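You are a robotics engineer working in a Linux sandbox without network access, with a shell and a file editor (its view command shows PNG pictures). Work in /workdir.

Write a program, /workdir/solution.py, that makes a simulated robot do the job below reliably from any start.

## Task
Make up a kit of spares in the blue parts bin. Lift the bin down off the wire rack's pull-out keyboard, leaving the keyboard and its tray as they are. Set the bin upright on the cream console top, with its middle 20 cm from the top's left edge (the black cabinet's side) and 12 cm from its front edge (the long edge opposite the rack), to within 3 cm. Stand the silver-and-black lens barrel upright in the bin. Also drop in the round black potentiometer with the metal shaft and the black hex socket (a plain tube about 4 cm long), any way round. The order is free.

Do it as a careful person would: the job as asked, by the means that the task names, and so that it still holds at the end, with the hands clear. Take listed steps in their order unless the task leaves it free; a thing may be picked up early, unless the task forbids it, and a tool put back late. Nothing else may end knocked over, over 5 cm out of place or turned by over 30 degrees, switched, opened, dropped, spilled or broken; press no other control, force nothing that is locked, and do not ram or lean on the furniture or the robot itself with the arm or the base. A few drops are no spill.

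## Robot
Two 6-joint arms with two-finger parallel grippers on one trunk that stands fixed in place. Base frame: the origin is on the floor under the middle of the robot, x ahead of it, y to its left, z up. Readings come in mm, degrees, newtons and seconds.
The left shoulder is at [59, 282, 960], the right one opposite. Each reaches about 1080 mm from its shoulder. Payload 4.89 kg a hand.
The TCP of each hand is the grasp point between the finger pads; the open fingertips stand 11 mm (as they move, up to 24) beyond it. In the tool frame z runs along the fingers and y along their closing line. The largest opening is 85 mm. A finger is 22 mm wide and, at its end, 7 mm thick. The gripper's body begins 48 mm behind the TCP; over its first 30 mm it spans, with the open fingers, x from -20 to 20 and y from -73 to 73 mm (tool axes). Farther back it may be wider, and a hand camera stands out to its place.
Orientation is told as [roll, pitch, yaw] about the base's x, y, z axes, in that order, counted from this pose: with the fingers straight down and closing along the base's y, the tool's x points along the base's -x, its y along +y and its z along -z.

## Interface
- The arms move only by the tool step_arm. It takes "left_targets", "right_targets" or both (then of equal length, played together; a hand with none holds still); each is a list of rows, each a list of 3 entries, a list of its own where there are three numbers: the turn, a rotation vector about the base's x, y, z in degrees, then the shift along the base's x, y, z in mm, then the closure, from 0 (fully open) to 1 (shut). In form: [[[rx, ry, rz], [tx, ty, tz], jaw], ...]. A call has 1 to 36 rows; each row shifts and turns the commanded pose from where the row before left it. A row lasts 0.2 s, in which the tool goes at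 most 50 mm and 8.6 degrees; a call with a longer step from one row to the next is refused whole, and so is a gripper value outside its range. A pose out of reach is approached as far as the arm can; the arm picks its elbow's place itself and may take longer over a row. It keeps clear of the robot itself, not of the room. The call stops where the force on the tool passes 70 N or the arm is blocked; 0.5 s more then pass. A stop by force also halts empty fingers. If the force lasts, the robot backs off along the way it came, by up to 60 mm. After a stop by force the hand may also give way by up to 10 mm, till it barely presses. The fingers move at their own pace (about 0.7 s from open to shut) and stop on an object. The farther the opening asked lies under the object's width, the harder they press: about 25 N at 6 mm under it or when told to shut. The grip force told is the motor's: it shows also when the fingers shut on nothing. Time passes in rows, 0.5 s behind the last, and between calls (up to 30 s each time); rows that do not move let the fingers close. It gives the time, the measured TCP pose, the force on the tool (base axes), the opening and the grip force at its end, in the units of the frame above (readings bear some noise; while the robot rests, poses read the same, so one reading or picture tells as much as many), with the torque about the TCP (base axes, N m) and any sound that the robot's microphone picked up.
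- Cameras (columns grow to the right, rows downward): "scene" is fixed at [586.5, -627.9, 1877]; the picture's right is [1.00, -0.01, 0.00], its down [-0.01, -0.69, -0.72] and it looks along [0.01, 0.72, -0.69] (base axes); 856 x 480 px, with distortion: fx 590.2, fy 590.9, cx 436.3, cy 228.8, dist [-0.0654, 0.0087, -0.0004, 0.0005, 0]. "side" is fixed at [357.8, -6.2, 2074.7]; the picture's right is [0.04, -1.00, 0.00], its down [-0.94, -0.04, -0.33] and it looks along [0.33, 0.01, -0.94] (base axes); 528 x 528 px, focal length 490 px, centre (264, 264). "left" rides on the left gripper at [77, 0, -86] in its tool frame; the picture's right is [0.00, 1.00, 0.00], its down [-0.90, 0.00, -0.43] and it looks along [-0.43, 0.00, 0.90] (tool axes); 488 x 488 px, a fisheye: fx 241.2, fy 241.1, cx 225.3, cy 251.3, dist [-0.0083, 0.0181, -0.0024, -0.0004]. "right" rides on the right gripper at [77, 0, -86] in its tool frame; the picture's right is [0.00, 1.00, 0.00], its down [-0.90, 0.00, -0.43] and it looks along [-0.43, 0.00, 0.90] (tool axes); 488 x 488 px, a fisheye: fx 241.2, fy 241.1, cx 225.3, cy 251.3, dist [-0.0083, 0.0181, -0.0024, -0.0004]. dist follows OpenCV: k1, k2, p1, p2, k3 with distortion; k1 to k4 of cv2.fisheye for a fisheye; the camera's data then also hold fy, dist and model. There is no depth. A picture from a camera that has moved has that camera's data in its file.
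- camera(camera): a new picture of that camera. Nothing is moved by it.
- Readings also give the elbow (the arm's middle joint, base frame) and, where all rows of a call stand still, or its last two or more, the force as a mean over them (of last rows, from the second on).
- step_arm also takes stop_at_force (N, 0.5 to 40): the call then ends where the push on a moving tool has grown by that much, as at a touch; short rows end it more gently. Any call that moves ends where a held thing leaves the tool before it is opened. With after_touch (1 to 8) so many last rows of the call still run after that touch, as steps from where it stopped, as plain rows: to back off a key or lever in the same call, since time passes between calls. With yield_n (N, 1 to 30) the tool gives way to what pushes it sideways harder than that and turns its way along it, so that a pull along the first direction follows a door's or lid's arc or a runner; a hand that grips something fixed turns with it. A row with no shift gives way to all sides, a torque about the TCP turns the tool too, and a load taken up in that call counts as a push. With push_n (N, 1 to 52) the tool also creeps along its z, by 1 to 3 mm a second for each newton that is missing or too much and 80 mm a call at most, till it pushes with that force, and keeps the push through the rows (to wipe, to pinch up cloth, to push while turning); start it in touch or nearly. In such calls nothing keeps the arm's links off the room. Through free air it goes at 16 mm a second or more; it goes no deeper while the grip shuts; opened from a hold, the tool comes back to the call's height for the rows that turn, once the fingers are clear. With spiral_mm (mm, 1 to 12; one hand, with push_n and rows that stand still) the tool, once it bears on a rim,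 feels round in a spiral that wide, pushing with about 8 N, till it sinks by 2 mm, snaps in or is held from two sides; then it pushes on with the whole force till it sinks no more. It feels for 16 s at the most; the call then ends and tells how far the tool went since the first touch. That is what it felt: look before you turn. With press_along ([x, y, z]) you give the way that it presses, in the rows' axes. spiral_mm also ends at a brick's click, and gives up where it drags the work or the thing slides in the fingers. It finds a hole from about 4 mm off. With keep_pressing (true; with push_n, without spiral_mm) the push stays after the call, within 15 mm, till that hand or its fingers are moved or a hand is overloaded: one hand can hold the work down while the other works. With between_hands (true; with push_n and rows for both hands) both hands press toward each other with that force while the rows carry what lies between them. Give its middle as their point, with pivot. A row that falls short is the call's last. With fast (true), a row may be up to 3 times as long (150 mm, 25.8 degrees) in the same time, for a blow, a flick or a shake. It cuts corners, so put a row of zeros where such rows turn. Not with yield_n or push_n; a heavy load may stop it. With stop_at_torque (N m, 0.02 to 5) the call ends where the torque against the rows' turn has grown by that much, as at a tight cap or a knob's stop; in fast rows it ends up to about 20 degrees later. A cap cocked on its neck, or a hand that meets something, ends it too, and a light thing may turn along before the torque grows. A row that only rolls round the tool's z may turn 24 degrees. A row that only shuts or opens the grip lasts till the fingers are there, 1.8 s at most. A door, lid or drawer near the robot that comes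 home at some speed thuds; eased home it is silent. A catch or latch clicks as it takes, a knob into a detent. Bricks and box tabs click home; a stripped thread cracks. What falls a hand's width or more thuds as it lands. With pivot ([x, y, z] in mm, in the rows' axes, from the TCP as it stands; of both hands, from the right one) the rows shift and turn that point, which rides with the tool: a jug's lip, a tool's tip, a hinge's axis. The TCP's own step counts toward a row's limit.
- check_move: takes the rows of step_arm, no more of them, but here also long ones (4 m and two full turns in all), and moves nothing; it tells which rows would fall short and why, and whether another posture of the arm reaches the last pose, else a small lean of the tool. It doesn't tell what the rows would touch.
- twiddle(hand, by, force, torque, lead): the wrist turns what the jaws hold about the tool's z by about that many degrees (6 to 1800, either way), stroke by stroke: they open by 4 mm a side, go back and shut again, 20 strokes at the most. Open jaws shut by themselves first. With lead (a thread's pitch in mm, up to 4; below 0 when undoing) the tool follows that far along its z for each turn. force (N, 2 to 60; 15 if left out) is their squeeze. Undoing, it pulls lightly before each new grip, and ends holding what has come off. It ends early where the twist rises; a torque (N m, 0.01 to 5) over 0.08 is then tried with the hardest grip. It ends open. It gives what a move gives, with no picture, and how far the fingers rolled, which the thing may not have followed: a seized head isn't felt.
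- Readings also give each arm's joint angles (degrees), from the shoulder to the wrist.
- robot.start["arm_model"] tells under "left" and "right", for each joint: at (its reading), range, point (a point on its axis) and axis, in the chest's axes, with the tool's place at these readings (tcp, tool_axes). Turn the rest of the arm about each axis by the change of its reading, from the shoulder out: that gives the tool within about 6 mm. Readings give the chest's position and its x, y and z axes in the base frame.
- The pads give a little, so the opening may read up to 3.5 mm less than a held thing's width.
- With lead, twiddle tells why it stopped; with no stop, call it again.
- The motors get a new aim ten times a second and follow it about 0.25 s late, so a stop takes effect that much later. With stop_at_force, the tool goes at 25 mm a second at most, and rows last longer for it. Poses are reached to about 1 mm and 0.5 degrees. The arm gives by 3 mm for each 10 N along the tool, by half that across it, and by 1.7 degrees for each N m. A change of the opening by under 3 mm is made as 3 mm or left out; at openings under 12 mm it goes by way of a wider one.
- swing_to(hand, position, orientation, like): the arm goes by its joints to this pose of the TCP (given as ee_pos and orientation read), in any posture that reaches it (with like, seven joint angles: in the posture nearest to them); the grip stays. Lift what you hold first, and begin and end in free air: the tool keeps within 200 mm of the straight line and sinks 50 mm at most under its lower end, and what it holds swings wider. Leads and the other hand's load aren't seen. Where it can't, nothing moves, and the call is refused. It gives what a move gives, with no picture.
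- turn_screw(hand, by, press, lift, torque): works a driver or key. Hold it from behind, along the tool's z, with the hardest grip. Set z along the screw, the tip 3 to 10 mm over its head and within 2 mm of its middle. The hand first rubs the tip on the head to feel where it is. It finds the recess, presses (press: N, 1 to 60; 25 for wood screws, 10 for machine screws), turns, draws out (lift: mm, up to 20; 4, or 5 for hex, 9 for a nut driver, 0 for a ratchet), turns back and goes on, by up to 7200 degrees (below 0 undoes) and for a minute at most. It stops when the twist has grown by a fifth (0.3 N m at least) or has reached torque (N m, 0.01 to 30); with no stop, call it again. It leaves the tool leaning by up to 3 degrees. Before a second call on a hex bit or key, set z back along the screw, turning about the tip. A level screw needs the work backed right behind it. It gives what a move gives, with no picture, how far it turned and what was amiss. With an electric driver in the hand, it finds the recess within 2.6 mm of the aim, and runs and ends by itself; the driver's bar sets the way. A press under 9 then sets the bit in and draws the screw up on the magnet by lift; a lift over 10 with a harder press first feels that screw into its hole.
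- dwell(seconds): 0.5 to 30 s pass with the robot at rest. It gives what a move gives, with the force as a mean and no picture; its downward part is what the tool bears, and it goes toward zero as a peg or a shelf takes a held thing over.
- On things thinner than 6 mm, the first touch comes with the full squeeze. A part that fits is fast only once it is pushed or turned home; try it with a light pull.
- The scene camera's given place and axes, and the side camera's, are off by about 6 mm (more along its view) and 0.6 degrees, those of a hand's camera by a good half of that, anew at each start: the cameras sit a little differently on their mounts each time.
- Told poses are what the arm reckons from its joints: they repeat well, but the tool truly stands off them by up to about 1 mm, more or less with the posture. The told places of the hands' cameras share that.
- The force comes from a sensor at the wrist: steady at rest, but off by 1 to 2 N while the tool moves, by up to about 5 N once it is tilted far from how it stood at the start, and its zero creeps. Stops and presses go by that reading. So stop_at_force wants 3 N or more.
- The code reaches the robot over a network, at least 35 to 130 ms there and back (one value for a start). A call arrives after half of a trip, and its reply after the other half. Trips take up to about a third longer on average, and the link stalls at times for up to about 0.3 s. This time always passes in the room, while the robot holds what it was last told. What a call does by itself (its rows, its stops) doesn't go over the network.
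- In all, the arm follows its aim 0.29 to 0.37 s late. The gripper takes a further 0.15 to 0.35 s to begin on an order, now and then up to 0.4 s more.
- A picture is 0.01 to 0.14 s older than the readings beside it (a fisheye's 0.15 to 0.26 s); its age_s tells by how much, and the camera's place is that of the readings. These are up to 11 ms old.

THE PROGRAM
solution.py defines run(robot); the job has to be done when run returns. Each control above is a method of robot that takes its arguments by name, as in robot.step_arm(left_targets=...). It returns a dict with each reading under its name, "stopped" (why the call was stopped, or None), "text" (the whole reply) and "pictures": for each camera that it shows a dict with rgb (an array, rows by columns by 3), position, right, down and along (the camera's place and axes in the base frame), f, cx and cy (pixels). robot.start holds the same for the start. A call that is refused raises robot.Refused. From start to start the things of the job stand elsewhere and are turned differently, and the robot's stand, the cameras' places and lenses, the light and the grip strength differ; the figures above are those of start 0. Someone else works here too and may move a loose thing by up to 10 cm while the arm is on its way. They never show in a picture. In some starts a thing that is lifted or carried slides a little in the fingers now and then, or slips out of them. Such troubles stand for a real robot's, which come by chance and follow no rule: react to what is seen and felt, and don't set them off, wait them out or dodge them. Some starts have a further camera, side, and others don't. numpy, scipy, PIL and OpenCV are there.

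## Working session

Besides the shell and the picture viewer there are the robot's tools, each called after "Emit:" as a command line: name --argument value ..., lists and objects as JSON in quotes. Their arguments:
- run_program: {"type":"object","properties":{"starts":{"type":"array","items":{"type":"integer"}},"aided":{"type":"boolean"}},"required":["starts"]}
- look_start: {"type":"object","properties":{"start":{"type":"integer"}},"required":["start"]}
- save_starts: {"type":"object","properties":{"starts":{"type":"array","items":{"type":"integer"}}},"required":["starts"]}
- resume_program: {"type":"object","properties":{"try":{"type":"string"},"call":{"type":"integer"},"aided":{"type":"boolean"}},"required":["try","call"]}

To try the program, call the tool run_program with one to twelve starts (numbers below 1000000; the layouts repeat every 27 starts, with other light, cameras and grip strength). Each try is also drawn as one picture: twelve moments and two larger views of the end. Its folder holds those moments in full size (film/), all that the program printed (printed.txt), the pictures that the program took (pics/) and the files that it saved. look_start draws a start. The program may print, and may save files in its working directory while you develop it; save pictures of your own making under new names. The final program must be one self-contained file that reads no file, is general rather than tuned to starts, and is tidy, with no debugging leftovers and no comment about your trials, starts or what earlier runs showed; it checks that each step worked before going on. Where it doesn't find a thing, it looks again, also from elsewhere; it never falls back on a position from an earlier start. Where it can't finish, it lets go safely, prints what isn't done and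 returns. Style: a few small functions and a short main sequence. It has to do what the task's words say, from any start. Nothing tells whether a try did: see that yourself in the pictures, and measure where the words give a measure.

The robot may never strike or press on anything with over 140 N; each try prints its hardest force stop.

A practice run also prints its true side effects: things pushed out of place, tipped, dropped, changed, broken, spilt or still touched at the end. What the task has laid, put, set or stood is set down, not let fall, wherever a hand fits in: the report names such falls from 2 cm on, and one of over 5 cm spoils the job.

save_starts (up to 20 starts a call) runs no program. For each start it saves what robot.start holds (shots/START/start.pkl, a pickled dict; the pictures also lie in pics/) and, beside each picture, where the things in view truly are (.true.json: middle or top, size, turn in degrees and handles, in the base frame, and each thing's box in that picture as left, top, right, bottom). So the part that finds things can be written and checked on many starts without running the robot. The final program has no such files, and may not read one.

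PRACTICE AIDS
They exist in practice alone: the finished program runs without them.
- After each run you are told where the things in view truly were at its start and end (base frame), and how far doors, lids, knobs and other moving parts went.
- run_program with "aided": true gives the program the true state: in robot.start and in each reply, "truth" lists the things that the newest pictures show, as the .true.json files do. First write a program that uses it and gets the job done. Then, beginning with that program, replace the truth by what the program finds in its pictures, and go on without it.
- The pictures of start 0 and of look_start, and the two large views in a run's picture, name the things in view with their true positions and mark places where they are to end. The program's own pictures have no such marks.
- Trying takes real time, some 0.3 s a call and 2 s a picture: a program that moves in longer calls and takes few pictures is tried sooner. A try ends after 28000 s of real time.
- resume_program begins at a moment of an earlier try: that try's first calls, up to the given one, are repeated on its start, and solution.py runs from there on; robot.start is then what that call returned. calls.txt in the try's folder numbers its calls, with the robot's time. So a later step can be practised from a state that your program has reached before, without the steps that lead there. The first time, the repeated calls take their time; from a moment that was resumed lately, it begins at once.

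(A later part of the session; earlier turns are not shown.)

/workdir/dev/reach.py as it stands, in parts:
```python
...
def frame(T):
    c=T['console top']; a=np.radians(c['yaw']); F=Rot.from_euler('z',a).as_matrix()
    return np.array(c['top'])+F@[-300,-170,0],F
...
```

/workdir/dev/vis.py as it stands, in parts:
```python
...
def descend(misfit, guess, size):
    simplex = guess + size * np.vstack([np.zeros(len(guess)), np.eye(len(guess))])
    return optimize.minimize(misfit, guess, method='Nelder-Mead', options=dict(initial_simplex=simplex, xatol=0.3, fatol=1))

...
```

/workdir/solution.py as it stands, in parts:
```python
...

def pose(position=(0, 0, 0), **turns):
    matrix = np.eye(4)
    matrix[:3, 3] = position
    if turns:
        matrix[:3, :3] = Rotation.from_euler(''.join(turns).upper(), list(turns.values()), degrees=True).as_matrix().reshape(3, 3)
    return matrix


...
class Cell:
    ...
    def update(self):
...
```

View /workdir/v/m0.jpg

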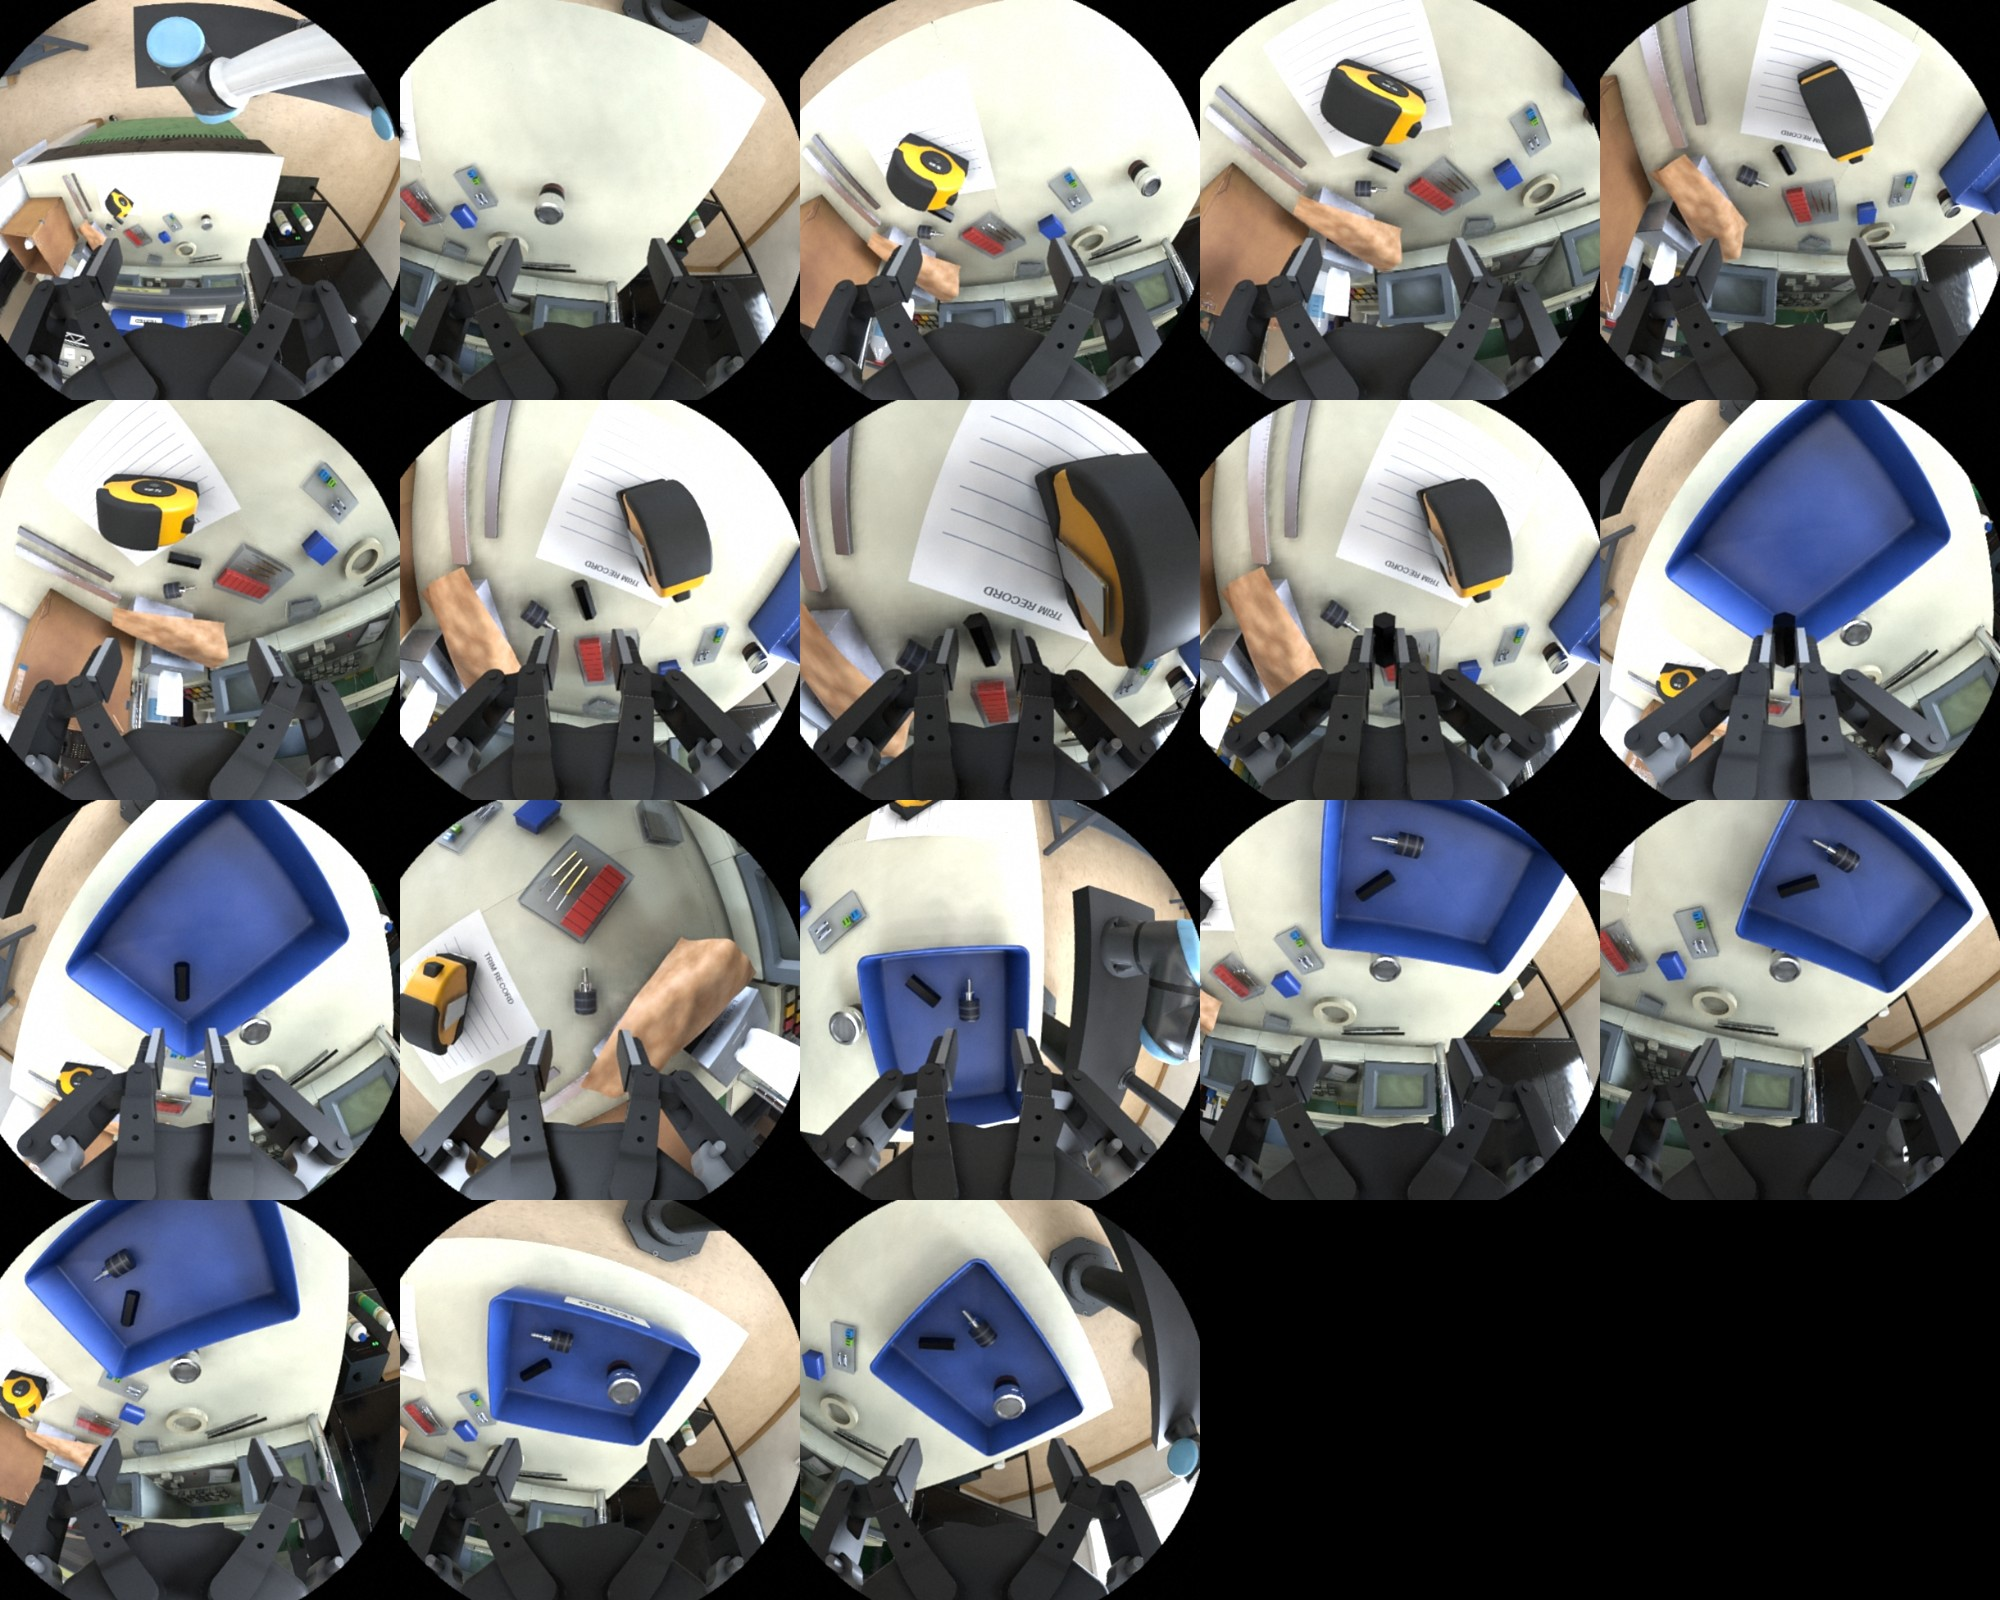

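```bash
mkdir -p /workdir/dev/src; cd /workdir/dev/src
cat > a_geometry.py <<'E'
"""Makes up a kit of spares in the blue parts bin.

Lengths are in mm and angles in degrees. Poses are 4x4 matrices in the console's frame: the origin is the top's
front left corner, x runs along the front edge, y toward the rack and z up.
"""
from collections import Counter, namedtuple
from contextlib import suppress
from itertools import product

import cv2
import numpy as np
from numpy.linalg import inv, norm
from scipy import ndimage, optimize
from scipy.spatial.transform import Rotation

TOP_SIZE, TOP_HEIGHT = (930, 490), 920
BIN_GOAL = np.array([200, 120, 30])
BIN_FLOOR = 4
TALLEST_CLUTTER, VOXEL = 100, 5

# Boxes (low corner, high corner) that the arms keep off.
TRAY = np.array([(148, 240, 258), (692, 500, 293)])
KEYBOARD = np.array([(190, 298, 293), (660, 470, 318)])
FURNITURE = np.array([
    TRAY, KEYBOARD,
    [(0, 0, -920), (930, 900, -20)],  # console
    [(0, 485, 0), (930, 1000, 1200)],  # rack
    [(745, 128, 0), (930, 490, 210)],  # wooden box
    [(925, -150, -920), (1500, 500, 1500)],  # pillar
    [(-1000, 500, -920), (0, 1000, 1200)]])  # cabinet

# Half sizes and corner radius of each thing, about its middle.
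SIZES = {'bin': (99.5, 74, 30, 10), 'socket': (7.5, 7.5, 20, 7.5),
         'potentiometer': (11.5, 11.5, 22, 11.5), 'lens': (18.5, 18.5, 23, 18.5)}

# How each part looks: cylinders (from, to, radius, finish) along its z.
BLACK, METAL, MIRROR = (255, 0, 255), (0, 255, 255), (0, 0, 255)
PARTS = {'socket': [(-20, 20, 7.5, BLACK)],
         'potentiometer': [(-22, 1, 11.5, BLACK), (1, 8, 4.5, METAL), (8, 22, 3, METAL)],
         'lens': [(-23, -3, 15.5, BLACK), (-3, 22, 18.5, MIRROR), (22, 23, 18, METAL)]}
STANDING, LYING = 0, 90
SPOTS_IN_BIN = {'socket': (55, 32), 'potentiometer': (50, -30), 'lens': (-40, 0)}

# Where a hand camera is held to see the top, and what it is aimed at.
LOOKOUTS = [((170, 30, 300), (200, 130, 0)), ((60, 130, 210), (250, 220, 0)), ((320, 100, 210), (330, 250, 0)),
            ((440, 100, 210), (420, 250, 0)), ((560, 90, 210), (560, 250, 0)), ((670, 80, 220), (620, 230, 0))]
OTHER_LOOKOUTS = [((x, y, z), (x + 40, y + 150, 0)) for x, (y, z) in product((100, 350, 600), ((-60, 230), (110, 240)))]

Hold = namedtuple('Hold', 'cost pose opening widths')


class Trouble(Exception):
    """A step that can't go on as planned."""


# ---------------------------------------------------------------- geometry

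def pose(position=(0, 0, 0), **turns):
    """The pose at a position, turned about its own axes in the order given."""
    matrix = np.eye(4)
    matrix[:3, 3] = position
    if turns:
        matrix[:3, :3] = Rotation.from_euler(''.join(turns).upper(), list(turns.values()), degrees=True).as_matrix()
    return matrix


FINGERS_DOWN, BACK, HOVER = pose(y=180), pose((0, 0, -75)), pose((0, 0, 80))


def hand_pose(position, heading, lean=0, roll=0):
    """Fingers down and leaning toward the heading, with the camera behind them."""
    return pose(position, z=heading, y=-lean, x=roll) @ FINGERS_DOWN


def apply(poses, points):
    shift = poses[:3, 3] if poses.ndim == 2 else poses[..., None, :3, 3]
    return np.asarray(points) @ np.swapaxes(poses[..., :3, :3], -1, -2) + shift


def difference(start, goal):
    return Rotation.from_matrix(goal[:3, :3] @ start[:3, :3].T).as_rotvec(degrees=True), goal[:3, 3] - start[:3, 3]


def distance(start, goal):
    return norm(goal[:3, 3] - start[:3, 3])


def between(start, goal, step):
    """Poses on the straight way to the goal, at most a step apart; a degree counts as 6 mm."""
    turn, shift = difference(start, goal)
    shares = np.linspace(0, 1, int(max(norm(shift), 6 * norm(turn)) / step) + 2)[1:, None]
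    poses = np.tile(start, (len(shares), 1, 1))
    poses[:, :3, :3] = Rotation.from_rotvec(shares * turn, degrees=True).as_matrix() @ start[:3, :3]
    poses[:, :3, 3] += shares * shift
    return poses


def bearing(vector):
    return np.degrees(np.arctan2(vector[1], vector[0]))


def unit(vectors):
    return vectors / norm(vectors, axis=-1, keepdims=True)


def ramp(values, zero, one):
    return np.clip((values - zero) / (one - zero), 0, 1)


def grid(xs, ys):
    return np.stack(np.broadcast_arrays(xs[None], ys[:, None], 0.0), -1)


def circle(count):
    angles = (np.arange(count) + 0.5) * 2 * np.pi / count
    return np.c_[np.cos(angles), np.sin(angles)]


def box_distance(beyond):
    """Signed distance from a box, given how far a point lies beyond its faces along each axis."""
    return norm(np.maximum(beyond, 0), axis=-1) + np.minimum(beyond.max(-1), 0)


def outside(name, place, points):
    """How far points lie outside a thing's sides, and beyond its ends."""
    *half, corner = SIZES[name]
    beyond = np.abs(apply(inv(place), points)) - half
    return box_distance(beyond[..., :2] + corner) - corner, beyond[..., 2]


def in_bin(bin_place, point):
    return bin_place is not None and max(outside('bin', bin_place, point)) < 0


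def bin_ring(height, inset=0):
    *half, _, corner = SIZES['bin']
    return np.c_[np.sign(circle(16)) * np.subtract(half, corner + inset) + corner * circle(16), np.full(16, height)]


def resting(name, spot, heading, tip, floor=0):
    """The pose of a part that stands or lies at a spot."""
    return pose((*spot, floor + SIZES[name][2 if tip == STANDING else 0]), z=heading, y=tip)


def posture(place):
    return STANDING if place[2, 2] > 0.7 else LYING


def hand_balls(opening):
    """Balls (x, y, z, radius) that fill the fingers, gripper, camera and wrist, in the tool's frame."""
    half = opening / 2
    tip = min(24, np.sqrt(57 ** 2 - (half - 5) ** 2) - 32)
    finger = [(x, half + 3.5, tip - back, 4) for x in (-7, 0, 7) for back in (4, 11, 18)]
    finger += [(x, half + out, tip - back, r) for x in (-5, 5) for out, back, r in ((7, 28, 7), (8, 38, 8), (15, 50, 13))]
    finger += [(0, half / 2 + 36, tip / 2 - 60, 17), (0, 55, -72, 19)]
    body = [(0, 0, -back, r) for back, r in ((85, 38), (115, 42), (145, 42), (175, 42), (205, 45), (235, 45), (262, 45))]
    body += [(-38, 0, -70, 20), (-38, 0, -100, 20), (55, 0, -108, 12), (84, 0, -97, 20)]
    return np.vstack([finger, np.multiply(finger, (1, -1, 1, 1)), body])


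def thing_balls(name, place=np.eye(4)):
    """Balls that fill a thing."""
    *half, radius = SIZES[name]
    centres = product(*(np.linspace(radius - h, h - radius, int((h - radius) / 10 + 1.9)) for h in half))
    return np.insert(apply(place, list(centres)), 3, radius, axis=1)

E
cat > b_vision.py <<'E'

# ---------------------------------------------------------------- pictures

class View:
    """A picture with its camera's geometry, and the balls of the hand that is in the way."""

    def __init__(self, picture, from_base, hand=()):
        self.rgb, self.eye, self.hand = picture['rgb'], apply(from_base, picture['position']), hand
        self.axes = np.array([picture[k] for k in ('right', 'down', 'along')]) @ from_base[:3, :3].T
        self.focal = np.array([picture['f'], picture.get('fy', picture['f'])])
        self.centre = np.array([picture['cx'], picture['cy']])
        self.fisheye, self.dist = picture.get('model') == 'fisheye', np.array(picture.get('dist', [0] * 5), float)

    def pixels(self, points):
        x, y, z = np.moveaxis((points - self.eye) @ self.axes.T, -1, 0)
        off = np.hypot(x, y) + 1e-9
        angle = np.arctan2(off, z)
        radius = angle if self.fisheye else np.tan(np.minimum(angle, 1.1))
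        radius = radius * np.polyval([*self.dist[3 if self.fisheye else 1::-1], 1], radius ** 2)
        return self.centre + self.focal * np.stack([x, y], -1) * (radius / off)[..., None]

    def rays(self, pixels):
        undistort = cv2.fisheye.undistortPoints if self.fisheye else cv2.undistortPoints
        flat = undistort(((pixels - self.centre) / self.focal)[:, None], np.eye(3), self.dist)[:, 0]
        return unit(np.c_[flat, np.ones(len(flat))] @ self.axes)

    def colours(self, points):
        return cv2.remap(self.rgb, self.pixels(points).astype(np.float32), None, cv2.INTER_LINEAR)

    def shows(self, points):
        pixels, rays = self.pixels(points), unit(points - self.eye)
        shown = (norm(pixels - self.centre, axis=-1) < 260) & ((pixels > 2) & (pixels < len(self.rgb) - 3)).all(-1)
        for *centre, radius in self.hand:
            if norm(centre - self.eye) > radius + 20:
                shown &= rays @ (centre - self.eye) < np.sqrt(norm(centre - self.eye) ** 2 - (radius + 2) ** 2)
        return shown


class Plan:
    """A view laid flat on the console top, a pixel to the mm, as maps of what it shows there."""

    def __init__(self, view):
        ground, self.eye = grid(*map(np.arange, TOP_SIZE)), view.eye
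        self.shown = np.float32(view.shows(ground))
        if self.eye[2] > TRAY[0, 2]:
            self.paint(self.shown, np.array(list(product(*TRAY.T))), 0)
        rgb = cv2.GaussianBlur(view.colours(ground), (0, 0), 1)
        red, green, blue = np.moveaxis(np.float32(rgb), -1, 0)
        value = np.float32(rgb.max(2))
        self.blue = ramp(blueness(rgb), 0.2, 0.3)
        bright = np.percentile(value[(self.shown > 0) & (self.blue == 0)], 85)
        cream = cv2.morphologyEx(np.maximum(value, 0.8 * bright * self.blue), cv2.MORPH_CLOSE, np.ones((71, 71)))
        light = np.maximum(cream, 0.45 * bright)
        self.gaudy = ramp((np.maximum(red, green) - blue) / light, 0.26, 0.38)
        self.grey = ramp(value / light, 0.8, 0.62)
        self.black = ramp(value / light, 0.58, 0.42) * (1 - self.blue) * (1 - self.gaudy)
        self.glint = ramp(cv2.blur(cv2.morphologyEx(value, cv2.MORPH_GRADIENT, np.ones((3, 3))), (3, 3)) / light, 0.04, 0.12)
        bare = (self.grey + self.gaudy + self.blue < 0.5) & (cream == light) & (self.shown > 0)
        self.bare = cv2.morphologyEx(np.uint8(bare), cv2.MORPH_OPEN, np.ones((7, 7)))

    def ground(self, points):
        """Where the lines of sight through points meet the top."""
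        return self.eye[:2] + (points[..., :2] - self.eye[:2]) * self.eye[2] / np.maximum(self.eye[2] - points[..., 2:], 15)

    def paint(self, canvas, points, colour, corner=0):
        outline = cv2.convexHull(np.int32(16 * (self.ground(points) - corner)))
        return cv2.fillConvexPoly(canvas, outline, colour, cv2.LINE_AA, 4)


def descend(misfit, guess, size):
    simplex = guess + size * np.vstack([np.zeros(len(guess)), np.eye(len(guess))])
    return optimize.minimize(misfit, guess, method='Nelder-Mead', options=dict(initial_simplex=simplex, xatol=0.3, fatol=1))


# ---------------------------------------------------------------- finding the console top

def cream_edge(view, inner, outer):
    """How much each pair of points looks like the cream top beside something darker or redder."""
    (red, light, blue), (red_out, light_out, _) = (np.moveaxis(np.log(view.colours(p) + np.float32(8)), -1, 0) for p in (inner, outer))
    cream = (light > 4.75) & (np.abs(red - light - 0.03) < 0.13) & (np.abs(blue - light + 0.09) < 0.14) & (light_out > 2.2)
    return cream * ramp(light - light_out + 2 * (np.maximum(red_out - light_out, -0.03) - red + light), 0, 0.35)


def search_top(pictures):
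    """Score and base pose of the best front left corner of a cream top anywhere ahead of the robot."""
    middle, span = pose((500, 0, TOP_HEIGHT)), 8 * np.arange(-150, 151)
    views, ground = [View(p, inv(middle)) for p in pictures], grid(span, span)
    edges = [np.float32(sum(cream_edge(v, ground + way, ground - way) for v in views))
             for way in (apply(pose(z=heading), (0, 10, 0)) for heading in range(0, 360, 15))]
    corners = []
    for heading in np.arange(0, 360, 1.5):
        spots = np.float32(apply(pose(z=heading), ground)[..., :2] / 8 + 150)
        front, back, left, right = (cv2.remap(edges[(round(heading / 15) + turn) % 24], spots, None, cv2.INTER_LINEAR) for turn in (0, 12, 18, 6))
        score = cv2.blur(front - back, (100, 1), anchor=(0, 0)) + 0.7 * cv2.blur(left - right, (1, 40), anchor=(0, 0))
        score -= 0.3 * cv2.blur(front, (15, 1), anchor=(14, 0)) + 0.3 * cv2.blur(left, (1, 15), anchor=(0, 14))
        corners.append((score.max(), middle @ pose(z=heading) @ pose(ground.reshape(-1, 3)[score.argmax()])))
    return max(corners, key=lambda corner: corner[0])


def fit_top(views):
    """Score and pose of the top's corner that fits its front and left edges in close views."""
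    edges = np.linspace(0.02, 1, 60)[:, None] * np.array([[(800, 0, 0)], [(0, 330, 0)]])
    inward = np.array([[(0, 1, 0)], [(1, 0, 0)]])

    def place(values):
        return pose((*values[:2], 0), z=values[2] / 8)

    def misfit(values):
        return -np.mean([cream_edge(view, apply(place(values), edges + g * inward), apply(place(values), edges - g * inward))
                         for view in views for g in (gap, gap / 2, gap / 4)])

    values = np.zeros(3)
    for gap in (24, 12, 4):
        values = descend(misfit, values, gap).x
    return -misfit(values), place(values)


# ---------------------------------------------------------------- finding the bin

def blueness(rgb):
    red, green, blue = np.moveaxis(np.float32(rgb), -1, 0)
    return (blue - np.maximum(red, green)) / (blue + 40)


class BlueOutline:
    """The largest blue patch of a view, as how far it extends in 36 directions."""

    def __init__(self, view):
        mask = np.uint8(blueness(cv2.GaussianBlur(view.rgb, (0, 0), 0.8)) > 0.18)
        outline = max(cv2.findContours(mask, cv2.RETR_EXTERNAL, cv2.CHAIN_APPROX_NONE)[0], key=cv2.contourArea, default=None)
        self.eye, self.area = view.eye, 0 if outline is None else cv2.contourArea(outline)
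        if self.area:
            rays = view.rays(np.float64(outline[:, 0]))
            self.middle = unit(rays.min(0) + rays.max(0))
            across = unit(np.cross(self.middle, view.axes[1]))
            self.ways = circle(36) @ [across, np.cross(self.middle, across)]
            self.extents = self.angles(rays).max(0) + 0.5 / view.focal[0]
            self.whole = view.shows(view.eye + rays[self.angles(rays).argmax(0)] + 0.03 * self.ways)

    def angles(self, rays):
        return np.arctan2(rays @ self.ways.T, (rays @ self.middle)[:, None])

    def misses(self, points):
        """By how many pixels points overhang the patch; where the patch is cut off, they may."""
        over = 300 * (self.angles(points - self.eye).max(0) - self.extents)
        return np.where(self.whole, over, np.minimum(over, 0))


def fit_bin(views, guess=None):
    """The bin's pose from its blue outline, or None."""
    outlines = sorted((o for o in map(BlueOutline, views) if o.area > 5000), key=lambda o: -o.whole.sum())
    if not outlines or outlines[0].whole.sum() < 12:
        return None
    shell, best = np.vstack([bin_ring(-26), bin_ring(30)]), outlines[0]

    def place(values):
        return pose(values[:3], z=values[3], x=values[4], y=values[5])

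    def misses(values):
        return np.concatenate([o.misses(apply(place(values), shell)) for o in outlines] + [values[4:] * (0.1, 0.3)])

    middle = best.eye + best.middle * 95 / np.tan(best.extents.mean())
    starts = [(*middle, h, 0, 0) for h in (-45, 0, 45, 90)] if guess is None else [(*guess[:3, 3], bearing(guess[:, 0]), 0, 0)]
    fit = min((optimize.least_squares(misses, start, loss='soft_l1') for start in starts), key=lambda fit: fit.cost)
    fit = optimize.least_squares(misses, fit.x, loss='cauchy')
    return place(fit.x) if np.percentile(np.abs(fit.fun), 75) < 4 else None


# ---------------------------------------------------------------- finding the parts

def matcher(name, plan, spot, bin_place):
    """A function that tells how well a plan shows a part's cylinders near a spot, and how much it has to say."""
    size, middle = 100, np.array([*spot, 18])
    corner = np.clip(np.int32(plan.ground(middle)) - size // 2, 0, np.subtract(TOP_SIZE, size))
    window = np.s_[corner[1]:corner[1] + size, corner[0]:corner[0] + size]
    shown, black, grey, blue, gaudy, glint = (m[window] for m in (plan.shown, plan.black, plan.grey, plan.blue, plan.gaudy, plan.glint))
    if in_bin(bin_place, middle):
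        shown = shown * plan.paint(np.zeros_like(shown), apply(bin_place, bin_ring(30, inset=3)), 1, corner)
        metal = other = 1 - blue
    else:
        shown = shown * (1 - blue)
        metal, other = np.maximum(grey, glint), np.maximum(0.6 * grey + 0.4 * black, gaudy)
    metal, mirror = metal * (1 - gaudy) * (1 - 0.4 * black), -black - gaudy
    gains = np.dstack([2 * black - 1 - mirror, 1.4 * metal - 0.7 - mirror, mirror]) * shown[..., None]
    stakes, clash = shown[..., None] * np.float32([1, 0.7, 0]), other * shown
    sharpness = plan.eye[2] * 250 ** 2 / norm(plan.eye - middle) ** 3

    def match(cylinders):
        canvas = np.zeros((size, size, 3), np.uint8)
        for index in np.argsort(-norm(cylinders.mean(1) - plan.eye, axis=1)):
            plan.paint(canvas, cylinders[index], PARTS[name][index][3], corner)
        fringe = cv2.dilate(canvas[..., 2], np.ones((13, 13))) - cv2.dilate(canvas[..., 2], np.ones((3, 3)))
        gain, stake = np.vdot(canvas, gains) - np.vdot(fringe, clash), np.vdot(canvas, stakes)
        return np.array([max(gain, -0.2 * stake), stake]) * min(sharpness, 1) / 255

    return match if sharpness > 0.15 and shown.mean() > 0.1 else None


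def fit_part(name, tip, plans, spot, bin_place):
    """Score and pose of a standing or lying part whose black end is near a spot."""
    matchers = [m for m in (matcher(name, plan, spot, bin_place) for plan in plans) if m]
    cylinders = np.array([[(*point, end) for end in ends for point in radius * circle(12)] for *ends, radius, _ in PARTS[name]])
    floor = BIN_FLOOR * in_bin(bin_place, (*spot, 10))

    def place(values):
        return resting(name, values[:2], 4 * values[2], tip, floor)

    def misfit(values):
        placed = apply(place(values), cylinders)
        gain, stake = sum((match(placed) for match in matchers), np.array([0, 150]))
        return -gain / stake

    starts = [np.r_[spot - apply(pose(z=h, y=tip), cylinders[0].mean(0))[:2], h / 4] for h in range(0, 360, 20 if tip else 360)]
    fit = descend(misfit, min(starts, key=misfit), 4)
    return -fit.fun, place(fit.x)


def black_end(name, place):
    return apply(place, (0, 0, sum(PARTS[name][0][:2]) / 2))[:2]


def dark_spots(plans):
    spots = []
    for plan in plans:
        mask = cv2.morphologyEx(np.uint8(plan.black * plan.shown > 0.5), cv2.MORPH_OPEN, np.ones((7, 7)))
        _, _, stats, middles = cv2.connectedComponentsWithStats(mask)
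        for area, middle in zip(stats[:, 4], middles):
            spot = middle + (plan.eye[:2] - middle) * 10 / plan.eye[2]
            if 120 < area < 2000 and spot[1] < 400 and norm(spot - plan.eye[:2]) < 330 and all(norm(spot - s) > 10 for s in spots):
                spots.append(spot)
    return spots


def find_parts(plans, places):
    """The parts' poses: each dark spot and last known place is tried as each part, and the best matches win."""
    spots, found = dark_spots(plans) + [black_end(name, places[name]) for name in PARTS if name in places], {}
    for unusual in (False, True):
        fits = [(*fit_part(name, STANDING if (name == 'lens') != unusual else LYING, plans, spot, places.get('bin')), name)
                for name in PARTS if name not in found for spot in spots]
        for score, place, name in sorted(fits, key=lambda fit: -fit[0]):
            if score > 0.3 and name not in found and all(distance(place, other) > 20 for other in found.values()):
                found[name] = place
    return found


def clutter_heights(plans):
    """For each cell of the top, the lowest height at which some line of sight passes it and meets the bare top."""
    cells = grid(*(np.arange(0, size, VOXEL) for size in TOP_SIZE))
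    heights = np.full(cells.shape[:2], TALLEST_CLUTTER)
    for plan, z in product(plans, range(0, TALLEST_CLUTTER, VOXEL)):
        free = cv2.remap(plan.bare, np.float32(plan.ground(cells + (0, 0, z))), None, cv2.INTER_NEAREST)
        heights[(free > 0) & (heights > z)] = z
    return cells, heights

E
cat > c_robot.py <<'E'

# ---------------------------------------------------------------- the robot in its workplace

class Cell:
    """The robot, and what it has seen of the things around it."""

    def __init__(self, robot):
        self.robot, self.reply, self.from_base = robot, robot.start, np.eye(4)
        self.arms = [Arm(self, 'right'), Arm(self, 'left')]
        self.places, self.handled = {}, None
        self.map_clutter([])

    def map_clutter(self, plans):
        cells, heights = clutter_heights(plans)
        for name, place in self.places.items():
            heights[np.maximum(*outside(name, place, cells + (0, 0, min(place[2, 3], 60)))) < 12] = 0
        free = heights.T[..., None] <= np.arange(0, TALLEST_CLUTTER + 1, VOXEL)
        self.clutter = ndimage.distance_transform_edt(free, VOXEL)

    def clearance(self, poses, balls):
        """For each pose, how far the balls that it carries keep off everything but the handled thing."""
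        points = apply(np.asarray(poses), balls[:, :3])
        beyond = np.maximum(FURNITURE[:, 0] - points[..., None, :], points[..., None, :] - FURNITURE[:, 1])
        nearest = np.clip(points, 0, (*TOP_SIZE, TALLEST_CLUTTER))
        clutter = ndimage.map_coordinates(self.clutter, np.moveaxis(nearest / VOXEL, -1, 0), order=1, mode='nearest')
        gaps = [box_distance(beyond).min(-1) - 8, np.hypot(clutter, norm(points - nearest, axis=-1))]
        for name in self.places.keys() - {self.handled}:
            side, end = outside(name, self.places[name], points)
            gaps.append(box_distance(np.stack([np.abs(side) - 2 if name == 'bin' else side, end], -1)))
        return (np.min(gaps, axis=0) - balls[:, 3]).min(-1)

    def picture(self, camera):
        return self.robot.camera(camera=camera)['pictures'][camera]


class Arm:
    """One arm: what it reaches, and how it gets there."""

    def __init__(self, cell, side):
        self.cell, self.side, self.opening, self.parked = cell, side, 85, False
        self.load, self.origin = np.zeros((0, 4)), None
        model, self.chest = cell.robot.start['arm_model'][side], pose(cell.robot.start['chest position'])
        self.zero, self.limits, self.points, self.axes = (np.delete(np.float64(model[k]), 2, 0) for k in ('at', 'range', 'point', 'axis'))
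        self.limits += (8, -8)
        self.limits[2], self.limits[4] = (14, 150), (20, 160)  # off the straight elbow and the straight wrist
        self.tool = pose(model['tcp'])
        self.tool[:3, :3] = Rotation.from_matrix(np.transpose(model['tool_axes'])).as_matrix()

    def read(self, name):
        return self.cell.reply[f'{self.side}_{name}']

    @property
    def pose(self):
        roll, pitch, yaw = self.read('orientation')
        return self.cell.from_base @ pose(self.read('ee_pos'), z=yaw, y=pitch, x=roll) @ FINGERS_DOWN

    @property
    def holding(self):
        return self.opening == 0 and self.read('gripper_width') > 1.2

    def heading(self, point):
        return bearing(point - apply(self.cell.from_base @ self.chest, self.points[0]))

    def twist(self, hand):
        """How far the hand's camera is turned from facing away from the shoulder."""
        return abs((bearing(hand[:, 1]) - 90 - self.heading(hand[:3, 3]) + 180) % 360 - 180)

    def forward(self, joints):
        link, points, axes = self.cell.from_base @ self.chest, [], []
        turns = Rotation.from_rotvec(self.axes * (joints - self.zero)[:, None], degrees=True).as_matrix()
        for turn, point, axis in zip(turns, self.points, self.axes):
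            points.append(apply(link, point))
            axes.append(link[:3, :3] @ axis)
            link = link @ np.vstack([np.c_[turn, point - turn @ point], (0, 0, 0, 1)])
        return link @ self.tool, np.array(points), np.array(axes)

    def solve(self, goal, joints):
        for _ in range(25):
            tool, points, axes = self.forward(joints)
            turn, shift = difference(tool, goal)
            error = np.r_[shift, 300 * np.radians(turn)]
            if np.abs(error).max() < 1:
                return joints, points
            jacobian = np.c_[np.cross(axes, tool[:3, 3] - points), 300 * axes].T
            change = np.degrees(np.linalg.solve(jacobian.T @ jacobian + 50 * np.eye(6), jacobian.T @ error))
            joints = np.clip(joints + change / max(1, np.abs(change).max() / 30), *self.limits.T)
        return None, None

    def reaches(self, poses, joints=np.array([0, 10, 80, 90, 90, 0])):
        """Whether the arm gets to these poses in turn, with its links clear of the room."""
        for goal in poses:
            joints, points = self.solve(goal, joints)
            if joints is None:
                return False
            links = np.linspace(points[1:4], points[2:5], 8).reshape(-1, 3)
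            if self.cell.clearance(np.eye(4), np.insert(links, 3, 60, axis=1)) < 2:
                return False
        return True

    def route(self, goal):
        """The corners of a clear way to the goal, or None. It may step back or up at both ends."""
        start, balls = self.pose, np.vstack([hand_balls(self.opening), self.load])
        ends = [(end[:3, 3], self.cell.clearance(end, balls)) for end in (start, goal)]

        def clear(first, last):
            poses = between(first, last, 15)
            need = np.min([room - 3 + norm(poses[:, :3, 3] - end, axis=1) / 8 for end, room in ends], axis=0)
            return (self.cell.clearance(poses, balls) >= np.minimum(need, 20)).all()

        asides = [pose(aside) for aside in product((0, -90, 90), (0, -50, -120, -250), (0, 50, 120, 220))]
        leaves, arrives = ([aside @ end for aside in asides if clear(end, aside @ end)] for end in (start, goal))
        pairs = sorted(product(leaves, arrives), key=lambda p: distance(start, p[0]) + distance(*p) + distance(p[1], goal))
        tries = 0
        for leave, arrive in pairs:
            halfway = hand_pose((leave[:3, 3] + arrive[:3, 3]) / 2, self.heading(arrive[:3, 3]), 20)
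            for inner in ([leave, arrive], [leave, halfway, arrive]):
                if tries < 60 and all(map(clear, inner, inner[1:])):
                    way = [between(first, last, 40) for first, last in zip([start, *inner], [*inner, goal])]
                    if self.reaches(np.vstack(way), np.delete(self.read('joint angles'), 2)):
                        return [*inner, goal]
                    tries += 1
        return None

    def send(self, rows, **options):
        self.cell.reply = self.cell.robot.step_arm(**{f'{self.side}_targets': rows}, **options)
        return self.cell.reply['stopped']

    def move(self, goal, step=20, **options):
        """Goes straight to the goal, and tells whether it got there."""
        to_base = inv(self.cell.from_base)
        turn, shift = difference(to_base @ self.pose, to_base @ goal)
        count = int(max(norm(shift), 6 * norm(turn)) / step) + 1
        rows = [[(turn / count).tolist(), (shift / count).tolist(), 1 - self.opening / 85]] * count
        if max(norm(shift), 3 * norm(turn)) > 1.5:
            for first in range(0, count, 36):
                if self.send(rows[first:first + 36], **options):
                    break
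        return distance(self.pose, goal) < 5

    def grip(self, opening):
        if opening != self.opening:
            self.opening = opening
            self.send([[[0, 0, 0], [0, 0, 0], 1 - opening / 85]])
        return self.read('gripper_width')

    def follow(self, goals):
        """Goes to the first of the goals that there is a clear way to."""
        corners = next(filter(None, (self.route(goal) for goal in goals if self.reaches([goal]))), None)
        if not corners:
            raise Trouble(f'the {self.side} arm has no clear way')
        if not all(self.move(corner, 25 if self.holding else 40) for corner in corners):
            raise Trouble(f'the {self.side} arm stopped short: {self.cell.reply["stopped"]}')

    def park(self):
        if not self.parked:
            self.follow(self.cell.from_base @ hand_pose((x, 480 if self.side == 'left' else -480, 1380), 0) for x in (380, 440))
            self.parked = True

    def travel(self, goals):
        """As follow, with the other arm out of the way."""
        next(arm for arm in self.cell.arms if arm is not self).park()
        self.parked = False
        self.follow(goals)

    def view(self):
        balls = np.vstack([hand_balls(self.read('gripper_width')), self.load])
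        return View(self.cell.picture(self.side), self.cell.from_base, np.c_[apply(self.pose, balls[:, :3]), balls[:, 3]])

E
cat > d_job.py <<'E'

# ---------------------------------------------------------------- looking

def look(cell, lookouts):
    """Hand camera views from the lookouts, or from near them; those out of reach are left out."""
    views = []
    for eye, target in lookouts:
        aim = np.subtract(target, eye)
        lean = np.degrees(np.arccos(-unit(aim)[2])) - 12
        poses = [hand_pose(np.add(eye, aside), bearing(aim) + turn, lean + more) @ pose((-77, 0, 86))
                 for aside in ((0, 0, 0), (0, -30, 10), (0, -70, 30)) for turn in (0, -20, 20) for more in (0, 12, -12)]
        poses = np.array(poses)[cell.clearance(poses, hand_balls(85)) > 15]
        for arm in cell.arms:
            if any(arm.reaches([p]) for p in poses):
                arm.travel(poses)
                arm.grip(85)
                views.append(arm.view())
                break
    return views


def find_console(cell):
    """Sets the console's frame: roughly from all cameras, then closely from above its corner."""
    for turn in (0, 30, -60):
        for arm in cell.arms:
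            arm.move(arm.pose @ pose(z=turn))
        score, top = search_top([cell.picture(camera) for camera in ('scene', 'left', 'right')])
        if score > 0.5:
            cell.from_base = inv(top)
            score, corner = fit_top(look(cell, LOOKOUTS[:1]))
            cell.from_base = inv(top @ corner)
            if score > 0.35:
                return
    raise Trouble('the console top was not found')


def find_bin(cell, views):
    """The bin's pose, on the top if the views show it there, else on the keyboard."""
    place = fit_bin(views)
    if place is not None and place[2, 3] < TALLEST_CLUTTER:
        return {'bin': place}
    keys = KEYBOARD.mean(0) + (0, 0, 40)
    for aside in (-70, -170, 50):
        place = fit_bin(look(cell, [(keys + (aside, -190, 200), keys)]))
        if place is not None:
            return {'bin': place}
    return {}


def survey(cell):
    """Finds the bin and the parts anew, from further lookouts if need be, and maps the clutter around them."""
    views, plans, found = [], [], {}
    for lookouts in (LOOKOUTS, OTHER_LOOKOUTS):
        views += look(cell, lookouts)
        plans += map(Plan, views[len(plans):])
        found = {'bin': found['bin']} if 'bin' in found else find_bin(cell, views)
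        found.update(find_parts(plans, {**cell.places, **found}))
        if len(found) == len(SIZES):
            break
    cell.places = found
    cell.map_clutter(plans)


def track(cell, arm, name):
    """Takes a picture and returns by how much a thing lies off its known place."""
    view, known = arm.view(), cell.places[name]
    if name == 'bin':
        seen = fit_bin([view], known)
    else:
        score, seen = fit_part(name, posture(known), [Plan(view)], black_end(name, known), cell.places.get('bin'))
        seen = seen if score > 0.15 else None
    if seen is None or distance(seen, known) > 12:
        raise Trouble(f'the {name} is not where it was')
    return pose(seen[:3, 3] - known[:3, 3])


# ---------------------------------------------------------------- planning

def bin_holds(place):
    """Ways to pinch a wall of the bin."""
    x, y, z, _ = SIZES['bin']
    for (side, end), flip, lean in product(((0, -1), (0, 1), (-1, 0), (1, 0)), (0, 180), range(-35, 36, 5)):
        hand = hand_pose((side * (x - 1), end * (y - 1), z - 14), 90 * side + flip, lean)
        yield Hold(abs(lean) / 5 + 4 * abs(side), hand, 36, (1.2, 7))


def part_holds(name, place):
    """Ways to take a part across its width or, if it lies, from end to end."""
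    width, length = 2 * SIZES[name][0], 2 * SIZES[name][2]
    middle, body = place[:3, 3], (*black_end(name, place), place[2, 3])
    if posture(place) == STANDING:
        ways = [(0, middle, heading, 0, width) for heading in range(0, 360, 15)]
    else:
        axis, skews = bearing(place[:, 2]), (0,) if name == 'lens' else (0, -12, 12, -24, 24)
        ways = [(abs(skew) / 4 + abs(roll) / 2, middle if name == 'lens' else body, axis + flip + skew, roll, width)
                for flip, skew, roll in product((0, 180), skews, (0, -6, 6, -12, 12) if len(skews) > 1 else (0,))]
        ways += [(7 + abs(skew) / 2, middle, axis + flip + skew, 0, length) for flip, skew in product((90, 270), skews[:3]) if skew or name != 'lens']
    for (cost, point, heading, roll, span), lean in product(ways, range(-60, 61, 6)):
        opening, hand = span + 22, hand_pose(point, heading, lean, roll)
        balls = hand_balls(opening)
        lowest = (apply(hand, balls[:, :3])[:, 2] - balls[:, 3]).min()
        floor = place[2, 3] - SIZES[name][2 if posture(place) == STANDING else 0]
        tips = floor + (max(2.5, length - 31) if posture(place) == STANDING and name != 'potentiometer' else 2.5)
        hand = hand @ pose((0, 0, (tips - lowest) / hand[2, 2]))
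        yield Hold(cost + (lean / 12) ** 2, inv(place) @ hand, opening, (width - 5, span + 12))


def hand_room(cell, hand, opening):
    """The hand's clearance as it comes and goes along its fingers, for each pose."""
    balls = hand_balls(opening)
    return np.min([cell.clearance(hand @ pose((0, 0, -back)), balls) for back in (0, 25, 50, 75)], axis=0)


def plan_move(cell, name, goals):
    """The arm, hold and goal that move a thing best. Goals come as (cost, pose)."""
    place, options = cell.places[name], []
    for hold in bin_holds(place) if name == 'bin' else part_holds(name, place):
        room = hand_room(cell, place @ hold.pose, hold.opening)
        options += [(hold.cost - 2 * min(room, 10) + arm.twist(place @ hold.pose) / 30 + 3 * arm.parked, arm, hold)
                    for arm in cell.arms if room > -4]
    costs, ends = np.array([cost for cost, _ in goals]), np.array([end for _, end in goals])
    costs = costs - 2 * np.minimum(cell.clearance(ends, thing_balls(name)), 10)
    for _, arm, hold in sorted(options, key=lambda option: option[0])[:300]:
        if arm.reaches([place @ hold.pose, place @ hold.pose @ BACK]):
            hands = ends @ hold.pose
            room = hand_room(cell, hands, hold.opening)
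            totals = costs - 2 * np.minimum(room, 10) + [arm.twist(hand) / 30 for hand in hands]
            for index in np.argsort(totals)[:20]:
                if room[index] > 0 and arm.reaches([hands[index], hands[index] @ BACK, HOVER @ hands[index]]):
                    return arm, hold, ends[index]
    raise Trouble(f'there is no clear way to take the {name}')


# ---------------------------------------------------------------- handling

def pick(cell, arm, name, hold):
    """Takes a thing, after a last look at it, and lifts it."""
    cell.handled, grasp = None, cell.places[name] @ hold.pose
    arm.travel([grasp @ BACK])
    arm.grip(hold.opening)
    cell.handled, grasp = name, track(cell, arm, name) @ grasp
    arm.move(grasp @ BACK)
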